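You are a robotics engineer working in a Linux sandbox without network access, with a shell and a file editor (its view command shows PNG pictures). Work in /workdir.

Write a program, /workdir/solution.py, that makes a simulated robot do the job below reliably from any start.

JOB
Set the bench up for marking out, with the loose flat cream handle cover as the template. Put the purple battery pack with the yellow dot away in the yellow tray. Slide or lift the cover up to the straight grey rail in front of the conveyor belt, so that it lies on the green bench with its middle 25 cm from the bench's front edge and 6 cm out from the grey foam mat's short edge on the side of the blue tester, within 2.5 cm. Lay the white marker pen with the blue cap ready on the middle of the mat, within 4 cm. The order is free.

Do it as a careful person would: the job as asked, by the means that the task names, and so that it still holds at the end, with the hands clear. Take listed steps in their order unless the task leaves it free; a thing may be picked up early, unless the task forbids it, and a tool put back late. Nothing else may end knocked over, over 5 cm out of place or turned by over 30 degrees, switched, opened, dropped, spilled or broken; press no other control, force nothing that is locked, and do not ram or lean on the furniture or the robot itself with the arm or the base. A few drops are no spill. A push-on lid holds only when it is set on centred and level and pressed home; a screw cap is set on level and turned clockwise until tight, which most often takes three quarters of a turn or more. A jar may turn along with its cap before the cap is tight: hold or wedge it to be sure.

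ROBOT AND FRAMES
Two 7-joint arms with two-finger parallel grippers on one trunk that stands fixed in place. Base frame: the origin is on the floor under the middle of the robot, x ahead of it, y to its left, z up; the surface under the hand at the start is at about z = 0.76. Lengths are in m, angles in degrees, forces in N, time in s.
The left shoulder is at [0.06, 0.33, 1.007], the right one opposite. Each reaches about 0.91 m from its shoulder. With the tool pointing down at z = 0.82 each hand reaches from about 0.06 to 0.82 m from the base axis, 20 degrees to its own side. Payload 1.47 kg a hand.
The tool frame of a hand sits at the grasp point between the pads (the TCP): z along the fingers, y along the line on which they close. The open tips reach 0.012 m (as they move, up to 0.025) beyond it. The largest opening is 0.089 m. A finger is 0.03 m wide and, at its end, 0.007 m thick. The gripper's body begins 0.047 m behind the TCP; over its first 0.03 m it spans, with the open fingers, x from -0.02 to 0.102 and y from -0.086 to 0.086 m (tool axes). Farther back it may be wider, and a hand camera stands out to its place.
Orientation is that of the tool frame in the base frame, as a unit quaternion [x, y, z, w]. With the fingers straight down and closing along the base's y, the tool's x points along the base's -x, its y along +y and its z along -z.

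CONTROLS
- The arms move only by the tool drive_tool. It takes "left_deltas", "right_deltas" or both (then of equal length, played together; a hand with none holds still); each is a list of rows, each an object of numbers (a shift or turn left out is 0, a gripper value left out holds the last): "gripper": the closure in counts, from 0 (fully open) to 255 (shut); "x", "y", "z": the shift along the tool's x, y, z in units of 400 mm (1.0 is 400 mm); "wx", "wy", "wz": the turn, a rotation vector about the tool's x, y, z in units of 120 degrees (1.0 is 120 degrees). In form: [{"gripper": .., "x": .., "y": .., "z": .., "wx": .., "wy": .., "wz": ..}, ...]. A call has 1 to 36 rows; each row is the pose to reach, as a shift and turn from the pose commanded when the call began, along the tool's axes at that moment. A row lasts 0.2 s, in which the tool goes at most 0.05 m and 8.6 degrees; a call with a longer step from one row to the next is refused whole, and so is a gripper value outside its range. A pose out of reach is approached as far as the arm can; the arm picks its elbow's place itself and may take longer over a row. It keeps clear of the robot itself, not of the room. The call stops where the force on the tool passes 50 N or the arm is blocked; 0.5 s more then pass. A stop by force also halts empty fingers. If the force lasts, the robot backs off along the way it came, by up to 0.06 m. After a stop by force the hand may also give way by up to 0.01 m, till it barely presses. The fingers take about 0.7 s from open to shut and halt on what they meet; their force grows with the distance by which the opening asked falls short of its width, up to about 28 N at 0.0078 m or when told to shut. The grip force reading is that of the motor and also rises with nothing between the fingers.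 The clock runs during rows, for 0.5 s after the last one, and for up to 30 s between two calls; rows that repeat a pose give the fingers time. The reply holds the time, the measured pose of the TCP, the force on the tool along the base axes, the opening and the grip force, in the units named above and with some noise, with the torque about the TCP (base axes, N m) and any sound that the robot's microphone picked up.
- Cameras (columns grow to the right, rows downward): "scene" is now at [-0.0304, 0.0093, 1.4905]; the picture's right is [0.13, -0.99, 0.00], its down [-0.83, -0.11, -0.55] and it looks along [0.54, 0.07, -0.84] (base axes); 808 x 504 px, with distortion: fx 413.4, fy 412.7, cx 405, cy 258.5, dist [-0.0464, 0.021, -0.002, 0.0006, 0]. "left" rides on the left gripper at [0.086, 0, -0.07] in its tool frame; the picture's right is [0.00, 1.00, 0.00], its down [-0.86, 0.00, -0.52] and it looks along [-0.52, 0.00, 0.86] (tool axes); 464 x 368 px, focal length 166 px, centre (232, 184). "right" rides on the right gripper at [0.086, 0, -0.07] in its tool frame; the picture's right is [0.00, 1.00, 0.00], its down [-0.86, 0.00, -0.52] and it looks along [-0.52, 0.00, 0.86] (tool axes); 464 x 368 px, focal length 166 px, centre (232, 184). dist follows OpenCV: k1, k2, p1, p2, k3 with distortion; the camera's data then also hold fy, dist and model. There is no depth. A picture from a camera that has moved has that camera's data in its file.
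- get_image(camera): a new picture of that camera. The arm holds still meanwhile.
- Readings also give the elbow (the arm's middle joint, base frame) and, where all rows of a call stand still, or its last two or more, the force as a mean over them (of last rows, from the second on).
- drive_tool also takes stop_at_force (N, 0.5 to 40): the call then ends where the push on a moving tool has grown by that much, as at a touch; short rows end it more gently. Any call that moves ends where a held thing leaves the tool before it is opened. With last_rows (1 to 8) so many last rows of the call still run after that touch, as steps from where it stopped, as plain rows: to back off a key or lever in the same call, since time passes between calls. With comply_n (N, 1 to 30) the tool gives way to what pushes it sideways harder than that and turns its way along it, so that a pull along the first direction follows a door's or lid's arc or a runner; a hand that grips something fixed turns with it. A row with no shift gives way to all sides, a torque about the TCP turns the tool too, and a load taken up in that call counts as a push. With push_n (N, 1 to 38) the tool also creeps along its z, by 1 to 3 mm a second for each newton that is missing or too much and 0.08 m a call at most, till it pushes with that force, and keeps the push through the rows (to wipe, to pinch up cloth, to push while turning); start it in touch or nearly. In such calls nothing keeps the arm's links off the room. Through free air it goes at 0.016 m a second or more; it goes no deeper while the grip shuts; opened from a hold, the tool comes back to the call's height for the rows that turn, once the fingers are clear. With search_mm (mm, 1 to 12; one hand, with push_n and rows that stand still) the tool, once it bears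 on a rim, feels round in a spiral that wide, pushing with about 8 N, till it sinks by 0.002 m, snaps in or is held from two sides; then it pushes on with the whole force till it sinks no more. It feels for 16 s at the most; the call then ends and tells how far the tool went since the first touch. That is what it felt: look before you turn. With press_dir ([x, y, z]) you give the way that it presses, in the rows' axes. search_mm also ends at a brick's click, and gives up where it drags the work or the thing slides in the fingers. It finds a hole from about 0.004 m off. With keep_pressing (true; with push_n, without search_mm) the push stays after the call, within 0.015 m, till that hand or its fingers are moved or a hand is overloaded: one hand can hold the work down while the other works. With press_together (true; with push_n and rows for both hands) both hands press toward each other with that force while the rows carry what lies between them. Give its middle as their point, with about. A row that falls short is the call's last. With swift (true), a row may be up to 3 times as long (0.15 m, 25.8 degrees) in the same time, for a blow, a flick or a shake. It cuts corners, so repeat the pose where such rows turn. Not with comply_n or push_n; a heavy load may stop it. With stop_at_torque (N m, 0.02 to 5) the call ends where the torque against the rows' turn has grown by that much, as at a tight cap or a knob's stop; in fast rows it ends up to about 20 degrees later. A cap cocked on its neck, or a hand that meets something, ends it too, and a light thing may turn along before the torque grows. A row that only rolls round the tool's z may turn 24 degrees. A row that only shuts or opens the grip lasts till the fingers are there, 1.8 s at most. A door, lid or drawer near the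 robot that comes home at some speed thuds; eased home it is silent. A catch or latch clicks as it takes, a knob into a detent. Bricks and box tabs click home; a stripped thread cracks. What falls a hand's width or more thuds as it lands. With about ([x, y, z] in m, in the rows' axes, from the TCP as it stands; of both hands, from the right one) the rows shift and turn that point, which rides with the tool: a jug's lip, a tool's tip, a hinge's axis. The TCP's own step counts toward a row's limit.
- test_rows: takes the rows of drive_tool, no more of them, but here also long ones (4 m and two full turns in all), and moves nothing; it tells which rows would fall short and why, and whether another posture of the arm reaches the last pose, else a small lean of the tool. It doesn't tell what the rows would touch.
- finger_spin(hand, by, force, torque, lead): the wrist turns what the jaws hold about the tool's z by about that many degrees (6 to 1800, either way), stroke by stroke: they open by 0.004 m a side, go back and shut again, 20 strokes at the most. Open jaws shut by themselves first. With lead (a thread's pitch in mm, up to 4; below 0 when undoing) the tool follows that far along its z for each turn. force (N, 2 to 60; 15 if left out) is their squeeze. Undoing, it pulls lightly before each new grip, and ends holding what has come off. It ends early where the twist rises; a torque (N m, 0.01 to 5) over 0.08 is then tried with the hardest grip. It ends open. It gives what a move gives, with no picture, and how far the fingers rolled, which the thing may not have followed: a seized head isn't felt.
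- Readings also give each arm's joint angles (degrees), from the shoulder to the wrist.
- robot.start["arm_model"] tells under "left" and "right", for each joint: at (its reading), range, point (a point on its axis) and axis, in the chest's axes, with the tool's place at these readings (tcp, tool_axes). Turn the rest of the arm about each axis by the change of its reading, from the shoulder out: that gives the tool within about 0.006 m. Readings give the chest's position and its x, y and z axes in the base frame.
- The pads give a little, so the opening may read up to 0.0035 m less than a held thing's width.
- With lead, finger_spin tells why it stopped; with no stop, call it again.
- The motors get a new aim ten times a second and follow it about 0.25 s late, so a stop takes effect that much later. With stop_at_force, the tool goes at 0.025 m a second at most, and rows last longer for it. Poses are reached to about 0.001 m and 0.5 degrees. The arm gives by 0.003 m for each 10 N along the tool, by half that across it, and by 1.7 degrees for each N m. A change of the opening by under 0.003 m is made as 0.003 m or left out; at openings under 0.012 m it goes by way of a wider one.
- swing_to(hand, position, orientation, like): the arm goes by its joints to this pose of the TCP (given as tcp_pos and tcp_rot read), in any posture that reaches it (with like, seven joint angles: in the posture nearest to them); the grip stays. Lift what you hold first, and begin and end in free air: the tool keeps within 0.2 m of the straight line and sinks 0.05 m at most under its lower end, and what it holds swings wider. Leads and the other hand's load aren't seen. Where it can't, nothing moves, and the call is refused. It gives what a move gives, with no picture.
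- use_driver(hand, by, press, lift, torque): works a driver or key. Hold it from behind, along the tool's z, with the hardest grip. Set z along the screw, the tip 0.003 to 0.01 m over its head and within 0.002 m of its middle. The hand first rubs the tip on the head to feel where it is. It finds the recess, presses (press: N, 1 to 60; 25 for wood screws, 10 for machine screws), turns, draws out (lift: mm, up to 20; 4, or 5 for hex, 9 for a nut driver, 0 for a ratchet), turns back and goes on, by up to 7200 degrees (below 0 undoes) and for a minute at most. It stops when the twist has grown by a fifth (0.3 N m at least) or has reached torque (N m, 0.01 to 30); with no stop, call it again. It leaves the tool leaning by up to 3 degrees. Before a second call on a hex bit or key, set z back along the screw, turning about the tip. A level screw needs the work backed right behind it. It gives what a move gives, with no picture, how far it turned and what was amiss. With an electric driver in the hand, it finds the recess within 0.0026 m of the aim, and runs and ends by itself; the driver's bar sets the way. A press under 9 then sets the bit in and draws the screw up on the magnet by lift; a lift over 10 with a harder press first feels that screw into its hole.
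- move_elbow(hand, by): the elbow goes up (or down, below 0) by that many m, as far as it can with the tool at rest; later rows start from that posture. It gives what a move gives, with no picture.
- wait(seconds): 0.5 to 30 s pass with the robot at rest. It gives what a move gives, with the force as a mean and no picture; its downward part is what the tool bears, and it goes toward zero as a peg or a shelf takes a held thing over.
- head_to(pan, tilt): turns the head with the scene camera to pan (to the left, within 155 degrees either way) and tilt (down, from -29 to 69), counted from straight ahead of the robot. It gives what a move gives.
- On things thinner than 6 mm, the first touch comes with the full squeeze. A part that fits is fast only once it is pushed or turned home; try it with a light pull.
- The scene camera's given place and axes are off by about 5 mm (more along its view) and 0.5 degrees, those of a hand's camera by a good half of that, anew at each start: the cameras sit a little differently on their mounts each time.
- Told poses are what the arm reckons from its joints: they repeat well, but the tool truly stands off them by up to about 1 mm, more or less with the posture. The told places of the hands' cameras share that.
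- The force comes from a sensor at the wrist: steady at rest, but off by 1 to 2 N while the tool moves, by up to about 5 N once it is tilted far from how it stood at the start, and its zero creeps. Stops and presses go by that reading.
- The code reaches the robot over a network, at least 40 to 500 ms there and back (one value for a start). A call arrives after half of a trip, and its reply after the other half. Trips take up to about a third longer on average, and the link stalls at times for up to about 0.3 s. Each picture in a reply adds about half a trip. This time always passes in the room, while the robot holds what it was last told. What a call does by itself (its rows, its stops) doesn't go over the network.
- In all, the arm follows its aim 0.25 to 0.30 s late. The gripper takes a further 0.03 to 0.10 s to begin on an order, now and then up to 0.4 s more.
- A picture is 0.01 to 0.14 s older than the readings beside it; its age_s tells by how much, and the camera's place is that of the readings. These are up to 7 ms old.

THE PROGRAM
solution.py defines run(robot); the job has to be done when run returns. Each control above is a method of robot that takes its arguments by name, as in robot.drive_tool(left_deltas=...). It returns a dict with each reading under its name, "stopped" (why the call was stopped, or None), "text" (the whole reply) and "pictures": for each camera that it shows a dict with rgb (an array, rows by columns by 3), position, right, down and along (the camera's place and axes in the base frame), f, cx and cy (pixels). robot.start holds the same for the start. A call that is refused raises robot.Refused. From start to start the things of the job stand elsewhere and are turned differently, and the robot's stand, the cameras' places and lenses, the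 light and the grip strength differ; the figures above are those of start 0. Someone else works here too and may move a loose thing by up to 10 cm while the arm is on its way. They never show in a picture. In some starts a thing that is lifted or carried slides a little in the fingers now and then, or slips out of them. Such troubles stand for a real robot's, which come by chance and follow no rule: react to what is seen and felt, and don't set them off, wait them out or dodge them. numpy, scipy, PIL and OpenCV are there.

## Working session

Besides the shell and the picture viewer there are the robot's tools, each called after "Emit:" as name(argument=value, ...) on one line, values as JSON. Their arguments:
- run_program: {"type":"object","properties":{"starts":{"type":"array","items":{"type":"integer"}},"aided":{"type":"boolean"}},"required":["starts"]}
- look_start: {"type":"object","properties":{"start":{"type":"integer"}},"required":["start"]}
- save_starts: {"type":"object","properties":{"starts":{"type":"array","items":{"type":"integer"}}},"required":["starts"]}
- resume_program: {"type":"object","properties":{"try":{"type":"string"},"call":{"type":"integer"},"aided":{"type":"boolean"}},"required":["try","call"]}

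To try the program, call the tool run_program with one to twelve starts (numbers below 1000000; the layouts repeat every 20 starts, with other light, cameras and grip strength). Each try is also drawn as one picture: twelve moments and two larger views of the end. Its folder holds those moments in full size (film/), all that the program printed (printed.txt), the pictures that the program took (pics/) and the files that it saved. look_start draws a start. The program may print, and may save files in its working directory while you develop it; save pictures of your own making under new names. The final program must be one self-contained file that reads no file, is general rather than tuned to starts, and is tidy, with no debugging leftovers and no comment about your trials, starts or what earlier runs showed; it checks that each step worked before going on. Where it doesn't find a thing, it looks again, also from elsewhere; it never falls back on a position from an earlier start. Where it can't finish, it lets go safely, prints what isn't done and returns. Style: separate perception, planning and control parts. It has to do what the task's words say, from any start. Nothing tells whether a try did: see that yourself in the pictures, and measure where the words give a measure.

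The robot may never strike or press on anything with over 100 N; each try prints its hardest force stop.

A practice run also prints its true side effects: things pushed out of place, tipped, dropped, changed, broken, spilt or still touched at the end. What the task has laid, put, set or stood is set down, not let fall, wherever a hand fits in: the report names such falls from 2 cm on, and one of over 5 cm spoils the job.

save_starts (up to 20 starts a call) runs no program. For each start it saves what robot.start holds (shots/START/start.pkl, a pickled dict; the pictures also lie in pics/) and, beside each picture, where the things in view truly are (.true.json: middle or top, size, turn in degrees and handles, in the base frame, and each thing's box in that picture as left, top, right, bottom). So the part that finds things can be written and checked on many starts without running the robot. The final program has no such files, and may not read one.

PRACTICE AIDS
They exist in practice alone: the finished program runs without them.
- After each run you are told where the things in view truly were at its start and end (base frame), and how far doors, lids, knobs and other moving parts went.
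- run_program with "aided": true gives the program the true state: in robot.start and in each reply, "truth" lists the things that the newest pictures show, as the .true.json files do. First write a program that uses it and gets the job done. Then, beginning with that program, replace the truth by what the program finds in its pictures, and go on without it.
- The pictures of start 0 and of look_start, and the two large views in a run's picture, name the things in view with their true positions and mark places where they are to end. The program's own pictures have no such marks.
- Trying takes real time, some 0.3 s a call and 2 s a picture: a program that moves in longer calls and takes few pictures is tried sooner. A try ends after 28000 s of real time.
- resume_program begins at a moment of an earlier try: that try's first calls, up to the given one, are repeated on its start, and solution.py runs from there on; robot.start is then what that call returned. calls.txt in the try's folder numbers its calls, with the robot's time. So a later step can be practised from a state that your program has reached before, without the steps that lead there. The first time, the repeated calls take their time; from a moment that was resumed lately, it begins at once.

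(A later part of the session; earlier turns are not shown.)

```bash
cd /workdir && sed -n 900,1230p solution.py
```

```text
        if surface > MAT_Z + 0.005:
            raise Setback("a finger landed on something")
        arm.move(tool, surface + 0.0015 + tip_reach(self.thing.width))
        arm.grip(SHUT)
        if not self.held_as_planned(tool.local(pose.xy)[0], surface):
            arm.grip(max(opening, arm.opening + 0.006))
            raise Setback("the fingers did not close on it as planned")
        self.origin = pose
        arm.move(tool, self.carry_z, step=0.01)
        self.check_hold()

    def held_as_planned(self, planned_shift, surface):
        if abs(self.arm.opening - self.thing.width) > 0.005:
            return False
        shift = held_shift(self.arm.picture(), self.thing, self.arm.tool, surface)
        return shift is not None and abs(shift - planned_shift) < 0.015

    def check_hold(self):
        if not self.holding:
            raise Setback("it left the fingers")

    def carry(self, pose):
        self.arm.glide(self.bench, tool_pose(self.move, pose), self.carry_z, 0.025)
        self.check_hold()

    def carry_high(self, pose):
        arm, goal = self.arm, tool_pose(self.move, pose)
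        arm.move(arm.tool, self.clear_z, step=0.012)
        arm.glide(self.bench, goal, self.clear_z, 0.025)
        arm.move(goal, self.carry_z, step=0.012)
        self.check_hold()

    def carry_to_tray(self, pose):
        """Low for as long as the rim is far off, and high for the last stretch."""
        arm, goal = self.arm, tool_pose(self.move, pose)
        if distance(arm.tool, goal) > RIM_RUN_UP:
            arm.glide(self.bench, run_up(self.bench, arm.hand, arm.tool, goal), self.carry_z, 0.025)
        self.carry_high(pose)

    def place(self, pose):
        if self.arm.feel_down(tool_pose(self.move, pose)) > MAT_Z + 0.014:
            raise Setback("it came to rest on something else")
        self.release()

    def release(self):
        self.origin = None
        self.arm.grip(self.arm.opening + 0.01)
        self.arm.withdraw()

    def recover(self):
        """Sets a thing that is still held back where it came from, and clears the hand."""
        if self.holding:
            with suppress(Setback):
                self.carry_high(self.origin)
        if self.holding:
            with suppress(Setback):
                self.arm.feel_down(self.arm.tool)
            self.release()
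        else:
            self.arm.withdraw()


# ----------------------------------------------------------------------------------------
# The job: look, plan, move and check, thing by thing
# ----------------------------------------------------------------------------------------

HEAD_VIEWS = ((4, 52), (14, 48), (-8, 56))
ROUNDS = 3
ATTEMPTS = 8
AIM = {COVER: 0.012, PEN: 0.018}
ALLOWED = {COVER: 0.025, PEN: 0.04}


class Job:
    """What is known of the bench and the things on it, and the order of the work."""

    def __init__(self, robot):
        self.rig = Rig(robot)
        self.arms = {hand: Arm(self.rig, hand) for hand in SIDE}
        self.bench = None
        self.scene_correction = np.zeros(2)
        self.places = dict.fromkeys((*LOOSE_THINGS, TRAY))
        self.stored = []
        self.fallen = set()
        self.failed_grasps = []
        self.dot_seen = False

    def do(self):
        for arm in self.arms.values():
            arm.unfold()
        self.measure_bench()
        self.measure_tray()
        self.take_stock()
        for _ in range(ROUNDS):
            for thing in LOOSE_THINGS:
                self.bring(thing)
            self.take_stock()
            if not self.undone(AIM):
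                return

    def undone(self, tolerances):
        return [thing for thing in LOOSE_THINGS if not self.in_place(thing, tolerances)]

    def in_place(self, thing, tolerances):
        """Whether a thing lies at its goal; one that fell there has yet to be set down."""
        pose = self.places[thing]
        if pose is None or thing in self.fallen:
            return False
        if thing is PACK:
            return self.places[TRAY] is not None and in_tray(pose, self.places[TRAY])
        if thing is COVER and not off_the_mat(self.bench, pose):
            return False
        goal = self.goals(thing)[0]
        return (distance(pose, goal) <= tolerances[thing]
                and abs(wrap(pose.heading - goal.heading, 180)) <= 8)

    def goals(self, thing):
        if thing is PACK:
            return [pack_goal(self.places[TRAY], self.stored)]
        if thing is COVER:
            return [cover_goal(self.bench).moved(turn=turn) for turn in (0, 180)]
        return [self.bench.mat._replace(heading=self.places[PEN].heading + turn)
                for turn in (0, -45, 45, -90, 90)]

    def use(self, hand):
        """The arm that is to work next, with the other one out of its way."""
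        for arm in self.arms.values():
            if arm.hand != hand:
                arm.park(self.bench)
        return self.arms[hand]

    def overview(self):
        self.park()
        return Picture(self.rig.shoot("scene"), correction=self.scene_correction)

    def park(self):
        for arm in self.arms.values():
            arm.park(self.bench)

    def look_both_ways(self, place):
        """Two pictures with the hand turned opposite ways, so that the camera's errors cancel."""
        arm = self.use(min(SIDE, key=lambda hand: distance(place, SHOULDER[hand])))
        spot = gate(self.bench, arm.hand, place)
        yaws = sorted((self.bench.mat.heading + turn for turn in (90, -90)),
                      key=lambda yaw: abs(yaw - arm.tool.heading))
        return [arm.look_from(self.bench, spot._replace(heading=yaw)) for yaw in yaws]

    def views(self):
        """Pictures of the work place from one viewpoint after another."""
        yield self.overview()
        for out in (-0.2, 0.05, 0.25):
            yield from self.look_both_ways(self.bench.place(0.13, out))

    def measure_bench(self):
        """Finds the mat from the head, then measures the edges that count from close by."""
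        for pan, tilt in HEAD_VIEWS:
            self.rig.act("head_to", pan=pan, tilt=tilt)
            scene = self.overview()
            mat = find_mat(scene)
            if mat is not None:
                break
        else:
            raise Setback("the foam mat is not to be seen")
        side = tester_side(scene, mat)
        rough = find_edges(scene, mat, side)
        self.bench = Bench(mat, side, -MAT.width / 2, MAT.width / 2 + 0.02, MAT.length / 2)
        close = np.empty((0, 3))
        for depth, out in ((0.15, 0.04), (0.09, 0.0), (0.2, 0.08)):
            pictures = self.look_both_ways(self.bench.place(depth, out))
            close = np.ma.masked_invalid([*close, *(find_edges(p, mat, side) for p in pictures)])
            if close.count(axis=0).all():
                break
        else:
            raise Setback("the edges of the bench, the rail and the mat are not all to be seen")
        front, rail, edge = np.ma.median(close, axis=0)
        along, across = np.clip(np.nan_to_num([rail - rough[1], edge - rough[2]]), -0.02, 0.02)
        centred = mat.moved(along, side * across)
        self.scene_correction = centred.xy - mat.xy
        self.bench = Bench(centred, side, front - along, rail - along, edge - across)

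    def measure_tray(self):
        """Finds the tray and the packs that are stored in it, and measures them from above."""
        self.places[TRAY] = None
        for picture in self.views():
            rough = find(picture, TRAY, self.bench.area(0.0, 0.5))
            if rough is None:
                continue
            pictures = self.look_both_ways(rough)
            poses = [find(close, TRAY, around(rough, 0.04)) for close in pictures]
            if any(poses):
                tray = self.places[TRAY] = mean_pose([pose for pose in poses if pose])
                views = [[pose for dot, pose in find_packs(close, around(tray, 0.1))
                          if dot < DOT_LEAST and in_tray(pose, tray)] for close in pictures]
                self.stored = max(views, key=len)
                return

    def spot(self, picture, thing, near=None):
        """Where a picture shows a thing, on the work place or near a given pose."""
        area = self.bench.area(0.03 - MAT.length, 0.45 if thing is PACK else 0.2)
        if near is not None:
            area = overlap(area, around(near, 0.15))
        if thing is PEN:
            return find(picture, PEN, area)
        if thing is COVER:
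            return find_cover(picture, area, self.bench)
        for dot, pose in find_packs(picture, area):
            if any(coincide(PACK, pose, other) for other in self.stored):
                continue
            if dot < DOT_LEAST and near is not None:
                return pose._replace(heading=near.heading + wrap(pose.heading - near.heading, 180))
            self.dot_seen = dot >= DOT_LEAST
            return pose
        return None

    def search(self, thing):
        """Where a thing is seen from one viewpoint or another, or None."""
        for picture in self.views():
            pose = self.spot(picture, thing)
            if pose is not None:
                return pose
        return None

    def take_stock(self):
        """Looks over the whole bench and notes what is not where it was last measured."""
        scene = self.overview()
        tray = find(scene, TRAY, self.bench.area(0.0, 0.5))
        if tray and self.places[TRAY] and distance(tray, self.places[TRAY]) > 0.025:
            self.measure_tray()
        for thing in LOOSE_THINGS:
            known, seen = self.places[thing], self.spot(scene, thing) or self.search(thing)
            if known is None or seen is None or distance(known, seen) > 0.018:
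                self.places[thing] = seen

    def bring(self, thing):
        """Moves a thing to its goal, starting afresh from a new look after every setback."""
        for _ in range(ATTEMPTS):
            if thing is PACK and self.places[TRAY] is None:
                self.measure_tray()
            self.places[thing] = self.places[thing] or self.search(thing)
            if self.places[thing] is None or (thing is PACK and self.places[TRAY] is None):
                return
            if self.in_place(thing, AIM):
                return
            move = self.next_move(thing)
            if move is None:
                return
            self.attempt(thing, move)

    def next_move(self, thing):
        others = [(other, pose) for other, pose in self.places.items()
                  if pose is not None and other not in (thing, TRAY)]
        goals = [goal for goal in self.goals(thing) if room(goal.point(landing(thing)), others) > 0]
        others += [(PACK, pose) for pose in self.stored]
        if self.places[TRAY] is not None:
            others += walls(self.places[TRAY])
        return plan(self.bench, thing, self.places[thing], goals, others, self.failed_grasps)

    def attempt(self, thing, move):
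        """One go at a move: a close look first, and another at what came of it."""
        arm, expected = self.use(move.hand), self.places[thing]
        carrier = Carrier(arm, self.bench, thing, move)
        try:
            arm.hover(self.bench, tool_pose(move, expected))
            seen = self.look_closely(arm, thing, expected)
            if seen is None:
                raise Setback("it is not seen where it was expected")
            period = 180 if thing is COVER else 360
            turn = 0.0 if move.slide else wrap(seen.heading - expected.heading, period)
            if distance(seen, expected) > 0.025 or abs(turn) > 18:
                return
            self.handle(carrier, seen._replace(heading=expected.heading + turn))
        except Setback as setback:
            print(f"{thing.name}: {setback}")
            carrier.recover()
            if not carrier.lifted:
                self.rethink(thing, tool_pose(move, expected))
                return
            self.fallen.add(thing)
        self.look_closely(arm, thing, arm.tool.moved(turn=move.flip))

    def rethink(self, thing, grasp):
        """After a grasp came to nothing: notes it, and looks whether anything has been moved."""
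        self.failed_grasps.append(grasp)
        last_seen = self.places[thing]
        self.take_stock()
        self.places[thing] = self.places[thing] or last_seen

    def look_closely(self, arm, thing, near):
        """Notes where the hand's camera shows a thing; one that fell may not be lying flat."""
        picture = arm.picture()
        if thing in self.fallen:
            picture = levelled(picture, thing, near)
        self.places[thing] = self.spot(picture, thing, near)
        return self.places[thing]

    def handle(self, carrier, pose):
        """Slides a thing, or takes it up, carries it and sets it down."""
        thing, target = carrier.thing, carrier.move.target
        if thing is PACK and not self.dot_seen and PACK not in self.fallen:
            raise Setback("no yellow dot is to be seen on it")
        if carrier.move.slide:
            carrier.slide(pose)
            return
        carrier.pick(pose)
        if thing is PACK and in_tray(target, self.places[TRAY]):
            carrier.carry_to_tray(target)
            if not tray_lies_at(carrier.arm.picture(), self.places[TRAY]):
                self.places[TRAY] = None
                raise Setback("the tray is not where it was")
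        else:
            carrier.carry(target)
        carrier.place(target)
        self.fallen.discard(thing)


def run(robot):
    job = Job(robot)
    try:
        job.do()
    except Setback as setback:
        print(f"Stopped early: {setback}")
    with suppress(Setback):
        job.park()
    undone = job.undone(ALLOWED)
    for thing in undone:
        print(f"Not done: the {thing.name} has not been set down in its place.")
    if not undone:
        print("Done: the pack is in the tray, the cover at the rail and the pen on the mat.")
```

Emit:
run_program(starts=[142,145,146,147,149,150,153,156,157,158,160,164])

```text
start 142: the program ran to its end; ended at 142 s after 82 calls; force stops 0; side effects: none; picture: runs/021_start142/film.png
truly, at the start (base frame, m): yellow dotted pack middle [0.46, 0.078, 0.774], turned 171.0 degrees; returns tray top [0.547, -0.209, 0.762], turned -151.0 degrees; handle cover middle [0.433, 0.16, 0.771], turned -90.0 degrees; rail right of the mat top [0.645, 0.015, 0.76], turned -90.0 degrees; marker pen middle [0.436, 0.315, 0.774], turned -133.0 degrees; foam mat top [0.52, 0.24, 0.765], turned -90.0 degrees; backing paper middle [0.523, -0.008, 0.761], its own corners [[0.507, -0.019, 0.76], [0.523, -0.027, 0.76], [0.537, 0.002, 0.768], [0.522, 0.011, 0.763]], 100% lying open; backing paper middle [0.554, -0.023, 0.761], its own corners [[0.54, -0.018, 0.76], [0.549, -0.037, 0.76], [0.566, -0.027, 0.767], [0.559, -0.009, 0.76]], 100% lying open; backing paper middle [0.554, 0.012, 0.761], its own corners [[0.556, 0.027, 0.76], [0.538, 0.014, 0.76], [0.552, -0.002, 0.767], [0.569, 0.009, 0.76]], 100% lying open; returns tray middle [0.547, -0.209, 0.775], turned -151.0 degrees; red dotted pack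 middle [0.517, -0.252, 0.773], turned -68.0 degrees; right flap of the carton of battery packs middle [0.522, 0.514, 0.922], turned to 170.1 degrees (shut 0.0, open 170.0); tester power switch middle [0.573, -0.293, 0.807], turned to -0.0 degrees (shut 0.0, open 24.0); battery pack middle [0.495, 0.479, 0.769], turned -117.0 degrees; test button middle [0.576, -0.375, 0.809], slid to -0.0 (shut 0.0, open 0.004); battery pack middle [0.542, 0.488, 0.793], turned 170.0 degrees
truly, at the end (base frame, m): yellow dotted pack middle [0.585, -0.177, 0.773], turned 119.0 degrees; returns tray top [0.547, -0.209, 0.762], turned -151.0 degrees; handle cover middle [0.649, -0.023, 0.766], turned -180.0 degrees; rail right of the mat top [0.645, 0.015, 0.76], turned -90.0 degrees; marker pen middle [0.52, 0.248, 0.774], turned -134.0 degrees; foam mat top [0.52, 0.24, 0.765], turned -90.0 degrees; right flap of the carton of battery packs middle [0.522, 0.514, 0.922], turned to 170.1 degrees (shut 0.0, open 170.0); near flap of the carton of battery packs middle [0.333, 0.681, 0.963], turned to 92.0 degrees (shut 0.0, open 120.0); battery pack middle [0.506, 0.604, 0.885], turned -78.0 degrees; battery pack middle [0.54, 0.641, 0.886], turned 123.0 degrees; battery pack middle [0.458, 0.643, 0.855], turned 60.0 degrees; battery pack middle [0.57, 0.608, 0.874], turned -67.0 degrees; battery pack middle [0.371, 0.652, 0.851], turned 87.0 degrees; battery pack middle [0.436, 0.634, 0.837], turned 38.0 degrees; battery pack middle [0.401, 0.702, 0.874], turned 31.0 degrees; battery pack middle [0.596, 0.639, 0.894], turned -2.0 degrees
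truly, parts that move: right flap of the carton of battery packs turns from 0 (shut) to 170 (open) degrees: 170.1 at the start, 170.1 to 170.1 on the way, 170.1 at the end; tester power switch turns from 0 (shut) to 24 (open) degrees: -0 at the start, -0 to -0 on the way, -0 at the end; test button slides from 0 (shut) to 4 (open) mm: -0 at the start, -0 to -0 on the way, -0 at the end; near flap of the carton of battery packs turns from 0 (shut) to 120 (open) degrees: 92 at the start, 92 to 92 on the way, 92 at the end; gauge vane turns from 0 (shut) to 360 (open) degrees: 0 at the start, 0 to 0 on the way, 0 at the end; charger power switch turns from 0 (shut) to 24 (open) degrees: -0 at the start, -0 to -0 on the way, -0 at the end; fan button slides from 0 (shut) to 1 (open) mm: -0 at the start, -0 to -0 on the way, -0 at the end
Done: the pack is in the tray, the cover at the rail and the pen on the mat.

start 145: the program ran to its end; ended at 156 s after 93 calls; force stops 0; side effects: none; picture: runs/021_start145/film.png
truly, at the start (base frame, m): yellow dotted pack middle [0.56, 0.127, 0.774], turned -127.0 degrees; returns tray top [0.462, -0.236, 0.762], turned -130.0 degrees; handle cover middle [0.4, 0.204, 0.771], turned -90.0 degrees; rail right of the mat top [0.595, 0.015, 0.76], turned -90.0 degrees; marker pen middle [0.56, 0.27, 0.774], turned -90.0 degrees; foam mat top [0.47, 0.24, 0.765], turned -90.0 degrees; right flap of the carton of battery packs middle [0.472, 0.514, 0.922], turned to 170.1 degrees (shut 0.0, open 170.0); backing paper middle [0.504, -0.022, 0.761], its own corners [[0.49, -0.018, 0.76], [0.499, -0.036, 0.76], [0.516, -0.027, 0.767], [0.509, -0.008, 0.76]], 100% lying open; backing paper middle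 [0.473, -0.008, 0.761], its own corners [[0.457, -0.019, 0.76], [0.473, -0.027, 0.76], [0.487, 0.002, 0.768], [0.472, 0.011, 0.763]], 100% lying open; returns tray middle [0.462, -0.236, 0.775], turned -130.0 degrees; backing paper middle [0.504, 0.012, 0.761], its own corners [[0.506, 0.027, 0.76], [0.488, 0.014, 0.76], [0.502, -0.002, 0.767], [0.519, 0.01, 0.76]], 100% lying open; tester power switch middle [0.523, -0.293, 0.807], turned to -0.0 degrees (shut 0.0, open 24.0); battery pack middle [0.492, 0.488, 0.793], turned 170.0 degrees; red dotted pack middle [0.45, -0.287, 0.773], turned -47.0 degrees; battery pack middle [0.445, 0.479, 0.769], turned -117.0 degrees; battery pack middle [0.448, 0.526, 0.788], turned -90.0 degrees
truly, at the end (base frame, m): yellow dotted pack middle [0.488, -0.19, 0.773], turned 140.0 degrees; returns tray top [0.462, -0.236, 0.762], turned -130.0 degrees; handle cover middle [0.6, -0.02, 0.766], turned 180.0 degrees; rail right of the mat top [0.595, 0.015, 0.76], turned -90.0 degrees; marker pen middle [0.474, 0.247, 0.774], turned -90.0 degrees; foam mat top [0.47, 0.24, 0.765], turned -90.0 degrees; right flap of the carton of battery packs middle [0.472, 0.514, 0.922], turned to 170.1 degrees (shut 0.0, open 170.0); battery pack middle [0.456, 0.604, 0.885], turned -78.0 degrees; near flap of the carton of battery packs middle [0.283, 0.682, 0.963], turned to 92.0 degrees (shut 0.0, open 120.0); battery pack middle [0.49, 0.641, 0.886], turned 123.0 degrees; battery pack middle [0.52, 0.608, 0.874], turned -67.0 degrees; battery pack middle [0.546, 0.64, 0.894], turned -2.0 degrees; battery pack middle [0.408, 0.644, 0.855], turned 60.0 degrees; gauge vane middle [0.475, -0.7, 0.894], turned to 0.0 degrees (shut 0.0, open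 360.0); battery pack middle [0.385, 0.634, 0.837], turned 38.0 degrees; battery pack middle [0.458, 0.668, 0.854], turned 74.0 degrees
truly, parts that move: right flap of the carton of battery packs turns from 0 (shut) to 170 (open) degrees: 170.1 at the start, 170.1 to 170.1 on the way, 170.1 at the end; tester power switch turns from 0 (shut) to 24 (open) degrees: -0 at the start, -0 to -0 on the way, -0 at the end; test button slides from 0 (shut) to 4 (open) mm: -0 at the start, -0 to -0 on the way, -0 at the end; near flap of the carton of battery packs turns from 0 (shut) to 120 (open) degrees: 92 at the start, 92 to 92 on the way, 92 at the end; gauge vane turns from 0 (shut) to 360 (open) degrees: 0 at the start, 0 to 0 on the way, 0 at the end; charger power switch turns from 0 (shut) to 24 (open) degrees: -0 at the start, -0 to -0 on the way, -0 at the end; fan button slides from 0 (shut) to 1 (open) mm: -0 at the start, -0 to -0 on the way, -0 at the end
handle cover: the fingers did not close on it as planned
Done: the pack is in the tray, the cover at the rail and the pen on the mat.

start 146: the program ran to its end; ended at 175 s after 99 calls; force stops 0; side effects: none; picture: runs/021_start146/film.png
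truly, at the start (base frame, m): yellow dotted pack middle [0.461, 0.026, 0.774], turned -85.0 degrees; returns tray top [0.437, -0.266, 0.762], turned 24.0 degrees; handle cover middle [0.484, 0.22, 0.771], turned -90.0 degrees; rail right of the mat top [0.595, -0.035, 0.76], turned -90.0 degrees; marker pen middle [0.378, 0.086, 0.774], turned 85.0 degrees; foam mat top [0.47, 0.19, 0.765], turned -90.0 degrees; backing paper middle [0.473, -0.058, 0.761], its own corners [[0.457, -0.069, 0.76], [0.473, -0.077, 0.76], [0.487, -0.048, 0.768], [0.472, -0.039, 0.763]], 100% lying open; red dotted pack middle [0.471, -0.226, 0.773], turned 107.0 degrees; backing paper middle [0.504, -0.072, 0.761], its own corners [[0.49, -0.068, 0.76], [0.499, -0.086, 0.76], [0.516, -0.077, 0.767], [0.509, -0.058, 0.76]], 100% lying open; backing paper middle [0.504, -0.038, 0.761], its own corners [[0.506, -0.023, 0.76], [0.488, -0.036, 0.76], [0.502, -0.052, 0.767], [0.519, -0.04, 0.76]], 100% lying open; returns tray middle [0.437, -0.266, 0.775], turned 24.0 degrees; right flap of the carton of battery packs middle [0.472, 0.464, 0.922], turned to 170.1 degrees (shut 0.0, open 170.0); tester power switch middle [0.523, -0.343, 0.807], turned to -0.0 degrees (shut 0.0, open 24.0); test button middle [0.526, -0.425, 0.809], slid to -0.0 (shut 0.0, open 0.004); battery pack middle [0.492, 0.438, 0.793], turned 170.0 degrees; battery pack middle [0.445, 0.429, 0.769], turned -117.0 degrees
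truly, at the end (base frame, m): yellow dotted pack middle [0.397, -0.296, 0.773], turned -66.0 degrees; returns tray top [0.437, -0.266, 0.762], turned 24.0 degrees; handle cover middle [0.602, -0.068, 0.766], turned -180.0 degrees; rail right of the mat top [0.595, -0.035, 0.76], turned -90.0 degrees; marker pen middle [0.469, 0.196, 0.774], turned 84.0 degrees; foam mat top [0.47, 0.19, 0.765], turned -90.0 degrees; right flap of the carton of battery packs middle [0.472, 0.464, 0.922], turned to 170.1 degrees (shut 0.0, open 170.0); battery pack middle [0.456, 0.554, 0.885], turned -78.0 degrees; near flap of the carton of battery packs middle [0.283, 0.632, 0.963], turned to 92.0 degrees (shut 0.0, open 120.0); battery pack middle [0.49, 0.591, 0.886], turned 123.0 degrees; battery pack middle [0.52, 0.558, 0.874], turned -67.0 degrees; battery pack middle [0.546, 0.59, 0.894], turned -2.0 degrees; battery pack middle [0.408, 0.594, 0.855], turned 60.0 degrees; battery pack middle [0.458, 0.618, 0.854], turned 74.0 degrees; battery pack middle [0.424, 0.652, 0.867], turned -178.0 degrees; battery pack middle [0.385, 0.584, 0.837], turned 38.0 degrees
truly, parts that move: right flap of the carton of battery packs turns from 0 (shut) to 170 (open) degrees: 170.1 at the start, 170.1 to 170.1 on the way, 170.1 at the end; tester power switch turns from 0 (shut) to 24 (open) degrees: -0 at the start, -0 to -0 on the way, -0 at the end; test button slides from 0 (shut) to 4 (open) mm: -0 at the start, -0 to -0 on the way, -0 at the end; near flap of the carton of battery packs turns from 0 (shut) to 120 (open) degrees: 92 at the start, 92 to 92 on the way, 92 at the end; charger power switch turns from 0 (shut) to 24 (open) degrees: -0 at the start, -0 to -0 on the way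, -0 at the end; gauge vane turns from 0 (shut) to 360 (open) degrees: 0 at the start, 0 to 0 on the way, 0 at the end
handle cover: the left arm was stopped: stopped in row 10 (left hand): the held thing left the tool; the commanded pose is now the measured one
Done: the pack is in the tray, the cover at the rail and the pen on the mat.

start 147: the program ran to its end; ended at 160 s after 93 calls; force stops 0; side effects: none; picture: runs/021_start147/film.png
truly, at the start (base frame, m): yellow dotted pack middle [0.385, 0.2, 0.774], turned -31.0 degrees; returns tray top [0.456, -0.28, 0.762], turned -129.0 degrees; handle cover middle [0.554, 0.072, 0.771], turned -90.0 degrees; rail right of the mat top [0.595, -0.035, 0.76], turned -90.0 degrees; marker pen middle [0.587, 0.191, 0.774], turned 106.0 degrees; foam mat top [0.47, 0.19, 0.765], turned -90.0 degrees; backing paper middle [0.473, -0.058, 0.761], its own corners [[0.457, -0.069, 0.76], [0.473, -0.077, 0.76], [0.487, -0.048, 0.768], [0.472, -0.039, 0.763]], 100% lying open; backing paper middle [0.504, -0.073, 0.761], its own corners [[0.49, -0.068, 0.76], [0.499, -0.087, 0.76], [0.516, -0.077, 0.767], [0.509, -0.059, 0.76]], 100% lying open; backing paper middle [0.504, -0.038, 0.761], its own corners [[0.506, -0.023, 0.76], [0.488, -0.036, 0.76], [0.502, -0.052, 0.767], [0.519, -0.041, 0.76]], 100% lying open; right flap of the carton of battery packs middle [0.472, 0.464, 0.922], turned to 170.1 degrees (shut 0.0, open 170.0); returns tray middle [0.456, -0.28, 0.775], turned -129.0 degrees; tester power switch middle [0.523, -0.343, 0.807], turned to -0.0 degrees (shut 0.0, open 24.0); red dotted pack middle [0.444, -0.331, 0.773], turned -46.0 degrees; battery pack middle [0.492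, 0.438, 0.793], turned 170.0 degrees; battery pack middle [0.445, 0.429, 0.769], turned -117.0 degrees; battery pack middle [0.448, 0.476, 0.788], turned -90.0 degrees
truly, at the end (base frame, m): yellow dotted pack middle [0.48, -0.235, 0.773], turned 141.0 degrees; returns tray top [0.456, -0.28, 0.762], turned -129.0 degrees; handle cover middle [0.601, -0.067, 0.766], turned 0.0 degrees; rail right of the mat top [0.595, -0.035, 0.76], turned -90.0 degrees; marker pen middle [0.47, 0.197, 0.774], turned 106.0 degrees; foam mat top [0.47, 0.19, 0.765], turned -90.0 degrees; right flap of the carton of battery packs middle [0.472, 0.464, 0.922], turned to 170.1 degrees (shut 0.0, open 170.0); battery pack middle [0.456, 0.554, 0.885], turned -78.0 degrees; near flap of the carton of battery packs middle [0.283, 0.631, 0.963], turned to 92.0 degrees (shut 0.0, open 120.0); battery pack middle [0.49, 0.591, 0.886], turned 123.0 degrees; battery pack middle [0.52, 0.558, 0.874], turned -67.0 degrees; battery pack middle [0.546, 0.589, 0.894], turned -2.0 degrees; battery pack middle [0.408, 0.593, 0.855], turned 60.0 degrees; battery pack middle [0.458, 0.618, 0.854], turned 74.0 degrees; battery pack middle [0.424, 0.652, 0.867], turned -178.0 degrees; battery pack middle [0.386, 0.584, 0.837], turned 38.0 degrees
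truly, parts that move: right flap of the carton of battery packs turns from 0 (shut) to 170 (open) degrees: 170.1 at the start, 170.1 to 170.1 on the way, 170.1 at the end; tester power switch turns from 0 (shut) to 24 (open) degrees: -0 at the start, -0 to -0 on the way, -0 at the end; test button slides from 0 (shut) to 4 (open) mm: -0 at the start, -0 to -0 on the way, -0 at the end; near flap of the carton of battery packs turns from 0 (shut) to 120 (open) degrees: 92 at the start, 92 to 92 on the way, 92 at the end; charger power switch turns from 0 (shut) to 24 (open) degrees: -0 at the start, -0 to -0 on the way, -0 at the end; gauge vane turns from 0 (shut) to 360 (open) degrees: 0 at the start, 0 to 0 on the way, 0 at the end
handle cover: a finger landed on something
Done: the pack is in the tray, the cover at the rail and the pen on the mat.

start 149: the program ran to its end; ended at 161 s after 95 calls; force stops 0; side effects: none; picture: runs/021_start149/film.png
truly, at the start (base frame, m): yellow dotted pack middle [0.565, 0.035, 0.774], turned -20.0 degrees; returns tray top [0.522, -0.235, 0.762], turned 21.0 degrees; handle cover middle [0.447, 0.053, 0.771], turned -90.0 degrees; rail right of the mat top [0.595, -0.035, 0.76], turned -90.0 degrees; marker pen middle [0.415, 0.248, 0.774], turned -26.0 degrees; foam mat top [0.47, 0.19, 0.765], turned -90.0 degrees; tester power switch middle [0.523, -0.343, 0.807], turned to -0.0 degrees (shut 0.0, open 24.0); returns tray middle [0.522, -0.235, 0.775], turned 21.0 degrees; red dotted pack middle [0.558, -0.197, 0.773], turned 104.0 degrees; test button middle [0.526, -0.425, 0.809], slid to -0.0 (shut 0.0, open 0.004); backing paper middle [0.504, -0.038, 0.761], its own corners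 [[0.506, -0.023, 0.76], [0.488, -0.036, 0.76], [0.502, -0.052, 0.767], [0.519, -0.041, 0.76]], 100% lying open; backing paper middle [0.473, -0.058, 0.761], its own corners [[0.457, -0.069, 0.76], [0.473, -0.077, 0.76], [0.487, -0.048, 0.768], [0.472, -0.039, 0.763]], 100% lying open; backing paper middle [0.504, -0.073, 0.761], its own corners [[0.49, -0.068, 0.76], [0.499, -0.087, 0.76], [0.516, -0.077, 0.767], [0.509, -0.059, 0.76]], 100% lying open; charger power switch middle [0.523, -0.523, 0.807], turned to -0.0 degrees (shut 0.0, open 24.0); right flap of the carton of battery packs middle [0.472, 0.464, 0.922], turned to 170.1 degrees (shut 0.0, open 170.0); battery pack middle [0.492, 0.438, 0.793], turned 170.0 degrees
truly, at the end (base frame, m): yellow dotted pack middle [0.485, -0.262, 0.773], turned -70.0 degrees; returns tray top [0.522, -0.235, 0.762], turned 21.0 degrees; handle cover middle [0.603, -0.065, 0.766], turned 0.0 degrees; rail right of the mat top [0.595, -0.035, 0.76], turned -90.0 degrees; marker pen middle [0.471, 0.188, 0.774], turned -25.0 degrees; foam mat top [0.47, 0.19, 0.765], turned -90.0 degrees; right flap of the carton of battery packs middle [0.472, 0.464, 0.922], turned to 170.1 degrees (shut 0.0, open 170.0); battery pack middle [0.456, 0.554, 0.885], turned -78.0 degrees; near flap of the carton of battery packs middle [0.283, 0.631, 0.963], turned to 92.0 degrees (shut 0.0, open 120.0); battery pack middle [0.49, 0.591, 0.886], turned 123.0 degrees; battery pack middle [0.52, 0.558, 0.874], turned -67.0 degrees; battery pack middle [0.546, 0.589, 0.894], turned -2.0 degrees; battery pack middle [0.408, 0.593, 0.855], turned 60.0 degrees; battery pack middle [0.458, 0.618, 0.854], turned 74.0 degrees; battery pack middle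 [0.424, 0.652, 0.867], turned -178.0 degrees; battery pack middle [0.386, 0.584, 0.837], turned 38.0 degrees
truly, parts that move: tester power switch turns from 0 (shut) to 24 (open) degrees: -0 at the start, -0 to -0 on the way, -0 at the end; test button slides from 0 (shut) to 4 (open) mm: -0 at the start, -0 to -0 on the way, -0 at the end; charger power switch turns from 0 (shut) to 24 (open) degrees: -0 at the start, -0 to -0 on the way, -0 at the end; right flap of the carton of battery packs turns from 0 (shut) to 170 (open) degrees: 170.1 at the start, 170.1 to 170.1 on the way, 170.1 at the end; near flap of the carton of battery packs turns from 0 (shut) to 120 (open) degrees: 92 at the start, 92 to 92 on the way, 92 at the end
handle cover: the fingers did not close on it as planned
Done: the pack is in the tray, the cover at the rail and the pen on the mat.

start 150: the program ran to its end; ended at 157 s after 95 calls; force stops 0; side effects: none; picture: runs/021_start150/film.png
truly, at the start (base frame, m): yellow dotted pack middle [0.462, 0.076, 0.774], turned -63.0 degrees; returns tray top [0.566, -0.2, 0.762], turned 18.0 degrees; handle cover middle [0.57, 0.175, 0.771], turned -90.0 degrees; rail right of the mat top [0.645, 0.015, 0.76], turned -90.0 degrees; marker pen middle [0.574, 0.35, 0.774], turned -92.0 degrees; foam mat top [0.52, 0.24, 0.765], turned -90.0 degrees; backing paper middle [0.523, -0.008, 0.761], its own corners [[0.507, -0.019, 0.76], [0.523, -0.027, 0.76], [0.537, 0.002, 0.768], [0.522, 0.011, 0.763]], 100% lying open; backing paper middle [0.554, -0.022, 0.761], its own corners [[0.54, -0.018, 0.76], [0.549, -0.036, 0.76], [0.566, -0.027, 0.767], [0.559, -0.008, 0.76]], 100% lying open; returns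 tray middle [0.566, -0.2, 0.775], turned 18.0 degrees; red dotted pack middle [0.603, -0.163, 0.773], turned 101.0 degrees; backing paper middle [0.554, 0.012, 0.761], its own corners [[0.556, 0.027, 0.76], [0.538, 0.014, 0.76], [0.552, -0.002, 0.767], [0.569, 0.01, 0.76]], 100% lying open; tester power switch middle [0.573, -0.293, 0.807], turned to -0.0 degrees (shut 0.0, open 24.0); right flap of the carton of battery packs middle [0.522, 0.514, 0.922], turned to 170.1 degrees (shut 0.0, open 170.0); test button middle [0.576, -0.375, 0.809], slid to -0.0 (shut 0.0, open 0.004); battery pack middle [0.495, 0.479, 0.769], turned -117.0 degrees; battery pack middle [0.542, 0.488, 0.793], turned 170.0 degrees
truly, at the end (base frame, m): yellow dotted pack middle [0.527, -0.223, 0.773], turned -72.0 degrees; returns tray top [0.566, -0.2, 0.762], turned 18.0 degrees; handle cover middle [0.651, -0.019, 0.766], turned -180.0 degrees; rail right of the mat top [0.645, 0.015, 0.76], turned -90.0 degrees; marker pen middle [0.517, 0.247, 0.774], turned -91.0 degrees; foam mat top [0.52, 0.24, 0.765], turned -90.0 degrees; right flap of the carton of battery packs middle [0.522, 0.514, 0.922], turned to 170.1 degrees (shut 0.0, open 170.0); near flap of the carton of battery packs middle [0.333, 0.682, 0.963], turned to 92.0 degrees (shut 0.0, open 120.0); battery pack middle [0.506, 0.604, 0.885], turned -78.0 degrees; battery pack middle [0.54, 0.641, 0.886], turned 123.0 degrees; battery pack middle [0.458, 0.644, 0.855], turned 60.0 degrees; battery pack middle [0.57, 0.608, 0.874], turned -67.0 degrees; battery pack middle [0.371, 0.652, 0.851], turned 87.0 degrees; battery pack middle [0.435, 0.634, 0.837], turned 38.0 degrees; battery pack middle [0.401, 0.702,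 0.874], turned 31.0 degrees; gauge vane middle [0.525, -0.7, 0.894], turned to 0.0 degrees (shut 0.0, open 360.0)
truly, parts that move: tester power switch turns from 0 (shut) to 24 (open) degrees: -0 at the start, -0 to -0 on the way, -0 at the end; right flap of the carton of battery packs turns from 0 (shut) to 170 (open) degrees: 170.1 at the start, 170.1 to 170.1 on the way, 170.1 at the end; test button slides from 0 (shut) to 4 (open) mm: -0 at the start, -0 to -0 on the way, -0 at the end; near flap of the carton of battery packs turns from 0 (shut) to 120 (open) degrees: 92 at the start, 92 to 92 on the way, 92 at the end; gauge vane turns from 0 (shut) to 360 (open) degrees: 0 at the start, 0 to 0 on the way, 0 at the end; charger power switch turns from 0 (shut) to 24 (open) degrees: -0 at the start, -0 to -0 on the way, -0 at the end; fan button slides from 0 (shut) to 1 (open) mm: -0 at the start, -0 to -0 on the way, -0 at the end
handle cover: the fingers did not close on it as planned
Done: the pack is in the tray, the cover at the rail and the pen on the mat.

start 153: the program ran to its end; ended at 126 s after 78 calls; force stops 0; side effects: none; picture: runs/021_start153/film.png
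truly, at the start (base frame, m): yellow dotted pack middle [0.473, 0.163, 0.774], turned -124.0 degrees; returns tray top [0.39, -0.221, 0.762], turned -148.0 degrees; handle cover middle [0.419, 0.314, 0.771], turned -90.0 degrees; rail right of the mat top [0.545, 0.015, 0.76], turned -90.0 degrees; marker pen middle [0.326, 0.143, 0.774], turned 126.0 degrees; foam mat top [0.42, 0.24, 0.765], turned -90.0 degrees; right flap of the carton of battery packs middle [0.422, 0.514, 0.922], turned to 170.1 degrees (shut 0.0, open 170.0); backing paper middle [0.454, -0.022, 0.761], its own corners [[0.44, -0.018, 0.76], [0.449, -0.037, 0.76], [0.466, -0.027, 0.767], [0.459, -0.009, 0.76]], 100% lying open; battery pack middle [0.406, 0.604, 0.885], turned -78.0 degrees; backing paper middle [0.423, -0.008, 0.761], its own corners [[0.407, -0.019, 0.76], [0.423, -0.027, 0.76], [0.437, 0.002, 0.768], [0.422, 0.011, 0.763]], 100% lying open; backing paper middle [0.454, 0.012, 0.761], its own corners [[0.456, 0.027, 0.76], [0.438, 0.014, 0.76], [0.452, -0.002, 0.767], [0.469, 0.009, 0.76]], 100% lying open; battery pack middle [0.442, 0.488, 0.793], turned 170.0 degrees; battery pack middle [0.47, 0.608, 0.874], turned -67.0 degrees; battery pack middle [0.395, 0.479, 0.769], turned -117.0 degrees; battery pack middle [0.398, 0.526, 0.788], turned -90.0 degrees; battery pack middle [0.44, 0.641, 0.886], turned 123.0 degrees
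truly, at the end (base frame, m): yellow dotted pack middle [0.425, -0.188, 0.773], turned 121.0 degrees; returns tray top [0.39, -0.221, 0.762], turned -148.0 degrees; handle cover middle [0.548, -0.022, 0.766], turned 179.0 degrees; rail right of the mat top [0.545, 0.015, 0.76], turned -90.0 degrees; marker pen middle [0.427, 0.242, 0.774], turned 125.0 degrees; foam mat top [0.42, 0.24, 0.765], turned -90.0 degrees; right flap of the carton of battery packs middle [0.422, 0.514, 0.922], turned to 170.1 degrees (shut 0.0, open 170.0); battery pack middle [0.406, 0.604, 0.885], turned -78.0 degrees; battery pack middle [0.47, 0.608, 0.874], turned -67.0 degrees; battery pack middle [0.44, 0.641, 0.886], turned 123.0 degrees; battery pack middle [0.496, 0.639, 0.894], turned -2.0 degrees; battery pack middle [0.54, 0.62, 0.875], turned 53.0 degrees; far flap of the carton of battery packs middle [0.607, 0.674, 0.962], turned to 81.0 degrees (shut 0.0, open 120.0); gauge vane middle [0.425, -0.7, 0.894], turned to 0.0 degrees (shut 0.0, open 360.0); near flap of the carton of battery packs middle [0.233, 0.681, 0.963], turned to 92.0 degrees (shut 0.0, open 120.0); battery pack middle [0.358, 0.643, 0.855], turned 60.0 degrees
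truly, parts that move: right flap of the carton of battery packs turns from 0 (shut) to 170 (open) degrees: 170.1 at the start, 170.1 to 170.1 on the way, 170.1 at the end; tester power switch turns from 0 (shut) to 24 (open) degrees: -0 at the start, -0 to -0 on the way, -0 at the end; far flap of the carton of battery packs turns from 0 (shut) to 120 (open) degrees: 81 at the start, 81 to 81 on the way, 81 at the end; near flap of the carton of battery packs turns from 0 (shut) to 120 (open) degrees: 92 at the start, 92 to 92 on the way, 92 at the end; gauge vane turns from 0 (shut) to 360 (open) degrees: 0 at the start, 0 to 0 on the way, 0 at the end; test button slides from 0 (shut) to 4 (open) mm: -0 at the start, -0 to -0 on the way, -0 at the end; charger power switch turns from 0 (shut) to 24 (open) degrees: -0 at the start, -0 to -0 on the way, -0 at the end; fan button slides from 0 (shut) to 1 (open) mm: -0 at the start, -0 to -0 on the way, -0 at the end
Done: the pack is in the tray, the cover at the rail and the pen on the mat.

start 156: the program ran to its end; ended at 156 s after 79 calls; force stops 0; side effects: none; picture: runs/021_start156/film.png
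truly, at the start (base frame, m): yellow dotted pack middle [0.361, 0.138, 0.774], turned 35.0 degrees; returns tray top [0.468, -0.258, 0.762], turned -111.0 degrees; handle cover middle [0.508, 0.08, 0.771], turned -90.0 degrees; rail right of the mat top [0.595, -0.035, 0.76], turned -90.0 degrees; marker pen middle [0.444, 0.307, 0.774], turned -64.0 degrees; foam mat top [0.47, 0.19, 0.765], turned -90.0 degrees; right flap of the carton of battery packs middle [0.472, 0.464, 0.922], turned to 170.1 degrees (shut 0.0, open 170.0); backing paper middle [0.504, -0.072, 0.761], its own corners [[0.49, -0.068, 0.76], [0.499, -0.086, 0.76], [0.516, -0.077, 0.767], [0.509, -0.058, 0.76]], 100% lying open; backing paper middle [0.473, -0.058, 0.761], its own corners [[0.457, -0.069, 0.76], [0.473, -0.077, 0.76], [0.487, -0.048, 0.768], [0.472, -0.039, 0.763]], 100% lying open; backing paper middle [0.504, -0.038, 0.761], its own corners [[0.506, -0.023, 0.76], [0.488, -0.036, 0.76], [0.502, -0.052, 0.767], [0.519, -0.04, 0.76]], 100% lying open; returns tray middle [0.468, -0.258, 0.775], turned -111.0 degrees; battery pack middle [0.492, 0.438, 0.793], turned 170.0 degrees; tester power switch middle [0.523, -0.343, 0.807], turned to -0.0 degrees (shut 0.0, open 24.0); red dotted pack middle [0.473, -0.31, 0.773], turned -28.0 degrees; battery pack middle [0.445, 0.429, 0.769], turned -117.0 degrees; battery pack middle [0.456, 0.554, 0.885], turned -78.0 degrees
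truly, at the end (base frame, m): yellow dotted pack middle [0.474, -0.211, 0.773], turned 160.0 degrees; returns tray top [0.468, -0.258, 0.762], turned -111.0 degrees; handle cover middle [0.599, -0.066, 0.766], turned 0.0 degrees; rail right of the mat top [0.595, -0.035, 0.76], turned -90.0 degrees; marker pen middle [0.474, 0.191, 0.774], turned -63.0 degrees; foam mat top [0.47, 0.19, 0.765], turned -90.0 degrees; right flap of the carton of battery packs middle [0.472, 0.464, 0.922], turned to 170.1 degrees (shut 0.0, open 170.0); battery pack middle [0.456, 0.554, 0.885], turned -78.0 degrees; near flap of the carton of battery packs middle [0.283, 0.632, 0.963], turned to 92.0 degrees (shut 0.0, open 120.0); battery pack middle [0.49, 0.591, 0.886], turned 123.0 degrees; battery pack middle [0.52, 0.558, 0.874], turned -67.0 degrees; battery pack middle [0.546, 0.59, 0.894], turned -2.0 degrees; battery pack middle [0.408, 0.594, 0.855], turned 60.0 degrees; battery pack middle [0.458, 0.618, 0.854], turned 74.0 degrees; battery pack middle [0.424, 0.652, 0.867], turned -178.0 degrees; battery pack middle [0.385, 0.584, 0.837], turned 38.0 degrees
truly, parts that move: right flap of the carton of battery packs turns from 0 (shut) to 170 (open) degrees: 170.1 at the start, 170.1 to 170.1 on the way, 170.1 at the end; tester power switch turns from 0 (shut) to 24 (open) degrees: -0 at the start, -0 to -0 on the way, -0 at the end; near flap of the carton of battery packs turns from 0 (shut) to 120 (open) degrees: 92 at the start, 92 to 92 on the way, 92 at the end; test button slides from 0 (shut) to 4 (open) mm: -0 at the start, -0 to -0 on the way, -0 at the end; charger power switch turns from 0 (shut) to 24 (open) degrees: -0 at the start, -0 to -0 on the way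, -0 at the end; gauge vane turns from 0 (shut) to 360 (open) degrees: 0 at the start, 0 to 0 on the way, 0 at the end
Done: the pack is in the tray, the cover at the rail and the pen on the mat.

start 157: the program ran to its end; ended at 153 s after 79 calls; force stops 0; side effects: none; picture: runs/021_start157/film.png
truly, at the start (base frame, m): yellow dotted pack middle [0.419, 0.0, 0.774], turned -127.0 degrees; returns tray top [0.539, -0.316, 0.763], turned -175.0 degrees; handle cover middle [0.387, 0.073, 0.771], turned -90.0 degrees; rail right of the mat top [0.595, -0.085, 0.76], turned -90.0 degrees; marker pen middle [0.567, 0.067, 0.774], turned -150.0 degrees; foam mat top [0.47, 0.14, 0.765], turned -90.0 degrees; right flap of the carton of battery packs middle [0.472, 0.414, 0.922], turned to 170.1 degrees (shut 0.0, open 170.0); backing paper middle [0.473, -0.108, 0.761], its own corners [[0.457, -0.119, 0.76], [0.473, -0.127, 0.76], [0.487, -0.098, 0.768], [0.472, -0.089, 0.763]], 100% lying open; backing paper middle [0.504, -0.123, 0.761], its own corners [[0.49, -0.118, 0.76], [0.499, -0.137, 0.76], [0.516, -0.127, 0.767], [0.509, -0.109, 0.76]], 100% lying open; backing paper middle [0.504, -0.088, 0.761], its own corners [[0.506, -0.073, 0.76], [0.488, -0.086, 0.76], [0.502, -0.102, 0.767], [0.519, -0.091, 0.76]], 100% lying open; battery pack middle [0.492, 0.388, 0.793], turned 170.0 degrees; red dotted pack middle [0.494, -0.343, 0.774], turned -92.0 degrees; battery pack middle [0.445, 0.379, 0.769], turned -117.0 degrees; returns tray middle [0.539, -0.316, 0.776], turned -175.0 degrees; tester power switch middle [0.523, -0.393, 0.807], turned to -0.0 degrees (shut 0.0, open 24.0); battery pack middle [0.448, 0.426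, 0.788], turned -90.0 degrees
truly, at the end (base frame, m): yellow dotted pack middle [0.585, -0.299, 0.774], turned 95.0 degrees; returns tray top [0.539, -0.316, 0.763], turned -175.0 degrees; handle cover middle [0.601, -0.117, 0.766], turned 0.0 degrees; rail right of the mat top [0.595, -0.085, 0.76], turned -90.0 degrees; marker pen middle [0.47, 0.144, 0.774], turned -151.0 degrees; foam mat top [0.47, 0.14, 0.765], turned -90.0 degrees; right flap of the carton of battery packs middle [0.472, 0.414, 0.922], turned to 170.1 degrees (shut 0.0, open 170.0); near flap of the carton of battery packs middle [0.283, 0.581, 0.963], turned to 92.0 degrees (shut 0.0, open 120.0); battery pack middle [0.456, 0.504, 0.885], turned -78.0 degrees; battery pack middle [0.49, 0.541, 0.886], turned 123.0 degrees; battery pack middle [0.546, 0.539, 0.894], turned -2.0 degrees; battery pack middle [0.52, 0.508, 0.874], turned -67.0 degrees; battery pack middle [0.408, 0.543, 0.855], turned 60.0 degrees; battery pack middle [0.424, 0.602, 0.867], turned -178.0 degrees; battery pack middle [0.351, 0.602, 0.874], turned 31.0 degrees; battery pack middle [0.458, 0.568, 0.854], turned 74.0 degrees
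truly, parts that move: right flap of the carton of battery packs turns from 0 (shut) to 170 (open) degrees: 170.1 at the start, 170.1 to 170.1 on the way, 170.1 at the end; tester power switch turns from 0 (shut) to 24 (open) degrees: -0 at the start, -0 to -0 on the way, -0 at the end; test button slides from 0 (shut) to 4 (open) mm: -0 at the start, -0 to -0 on the way, -0 at the end; near flap of the carton of battery packs turns from 0 (shut) to 120 (open) degrees: 92 at the start, 92 to 92 on the way, 92 at the end; charger power switch turns from 0 (shut) to 24 (open) degrees: -0 at the start, -0 to -0 on the way, -0 at the end
Done: the pack is in the tray, the cover at the rail and the pen on the mat.

start 158: the program ran to its end; ended at 142 s after 82 calls; force stops 0; side effects: none; picture: runs/021_start158/film.png
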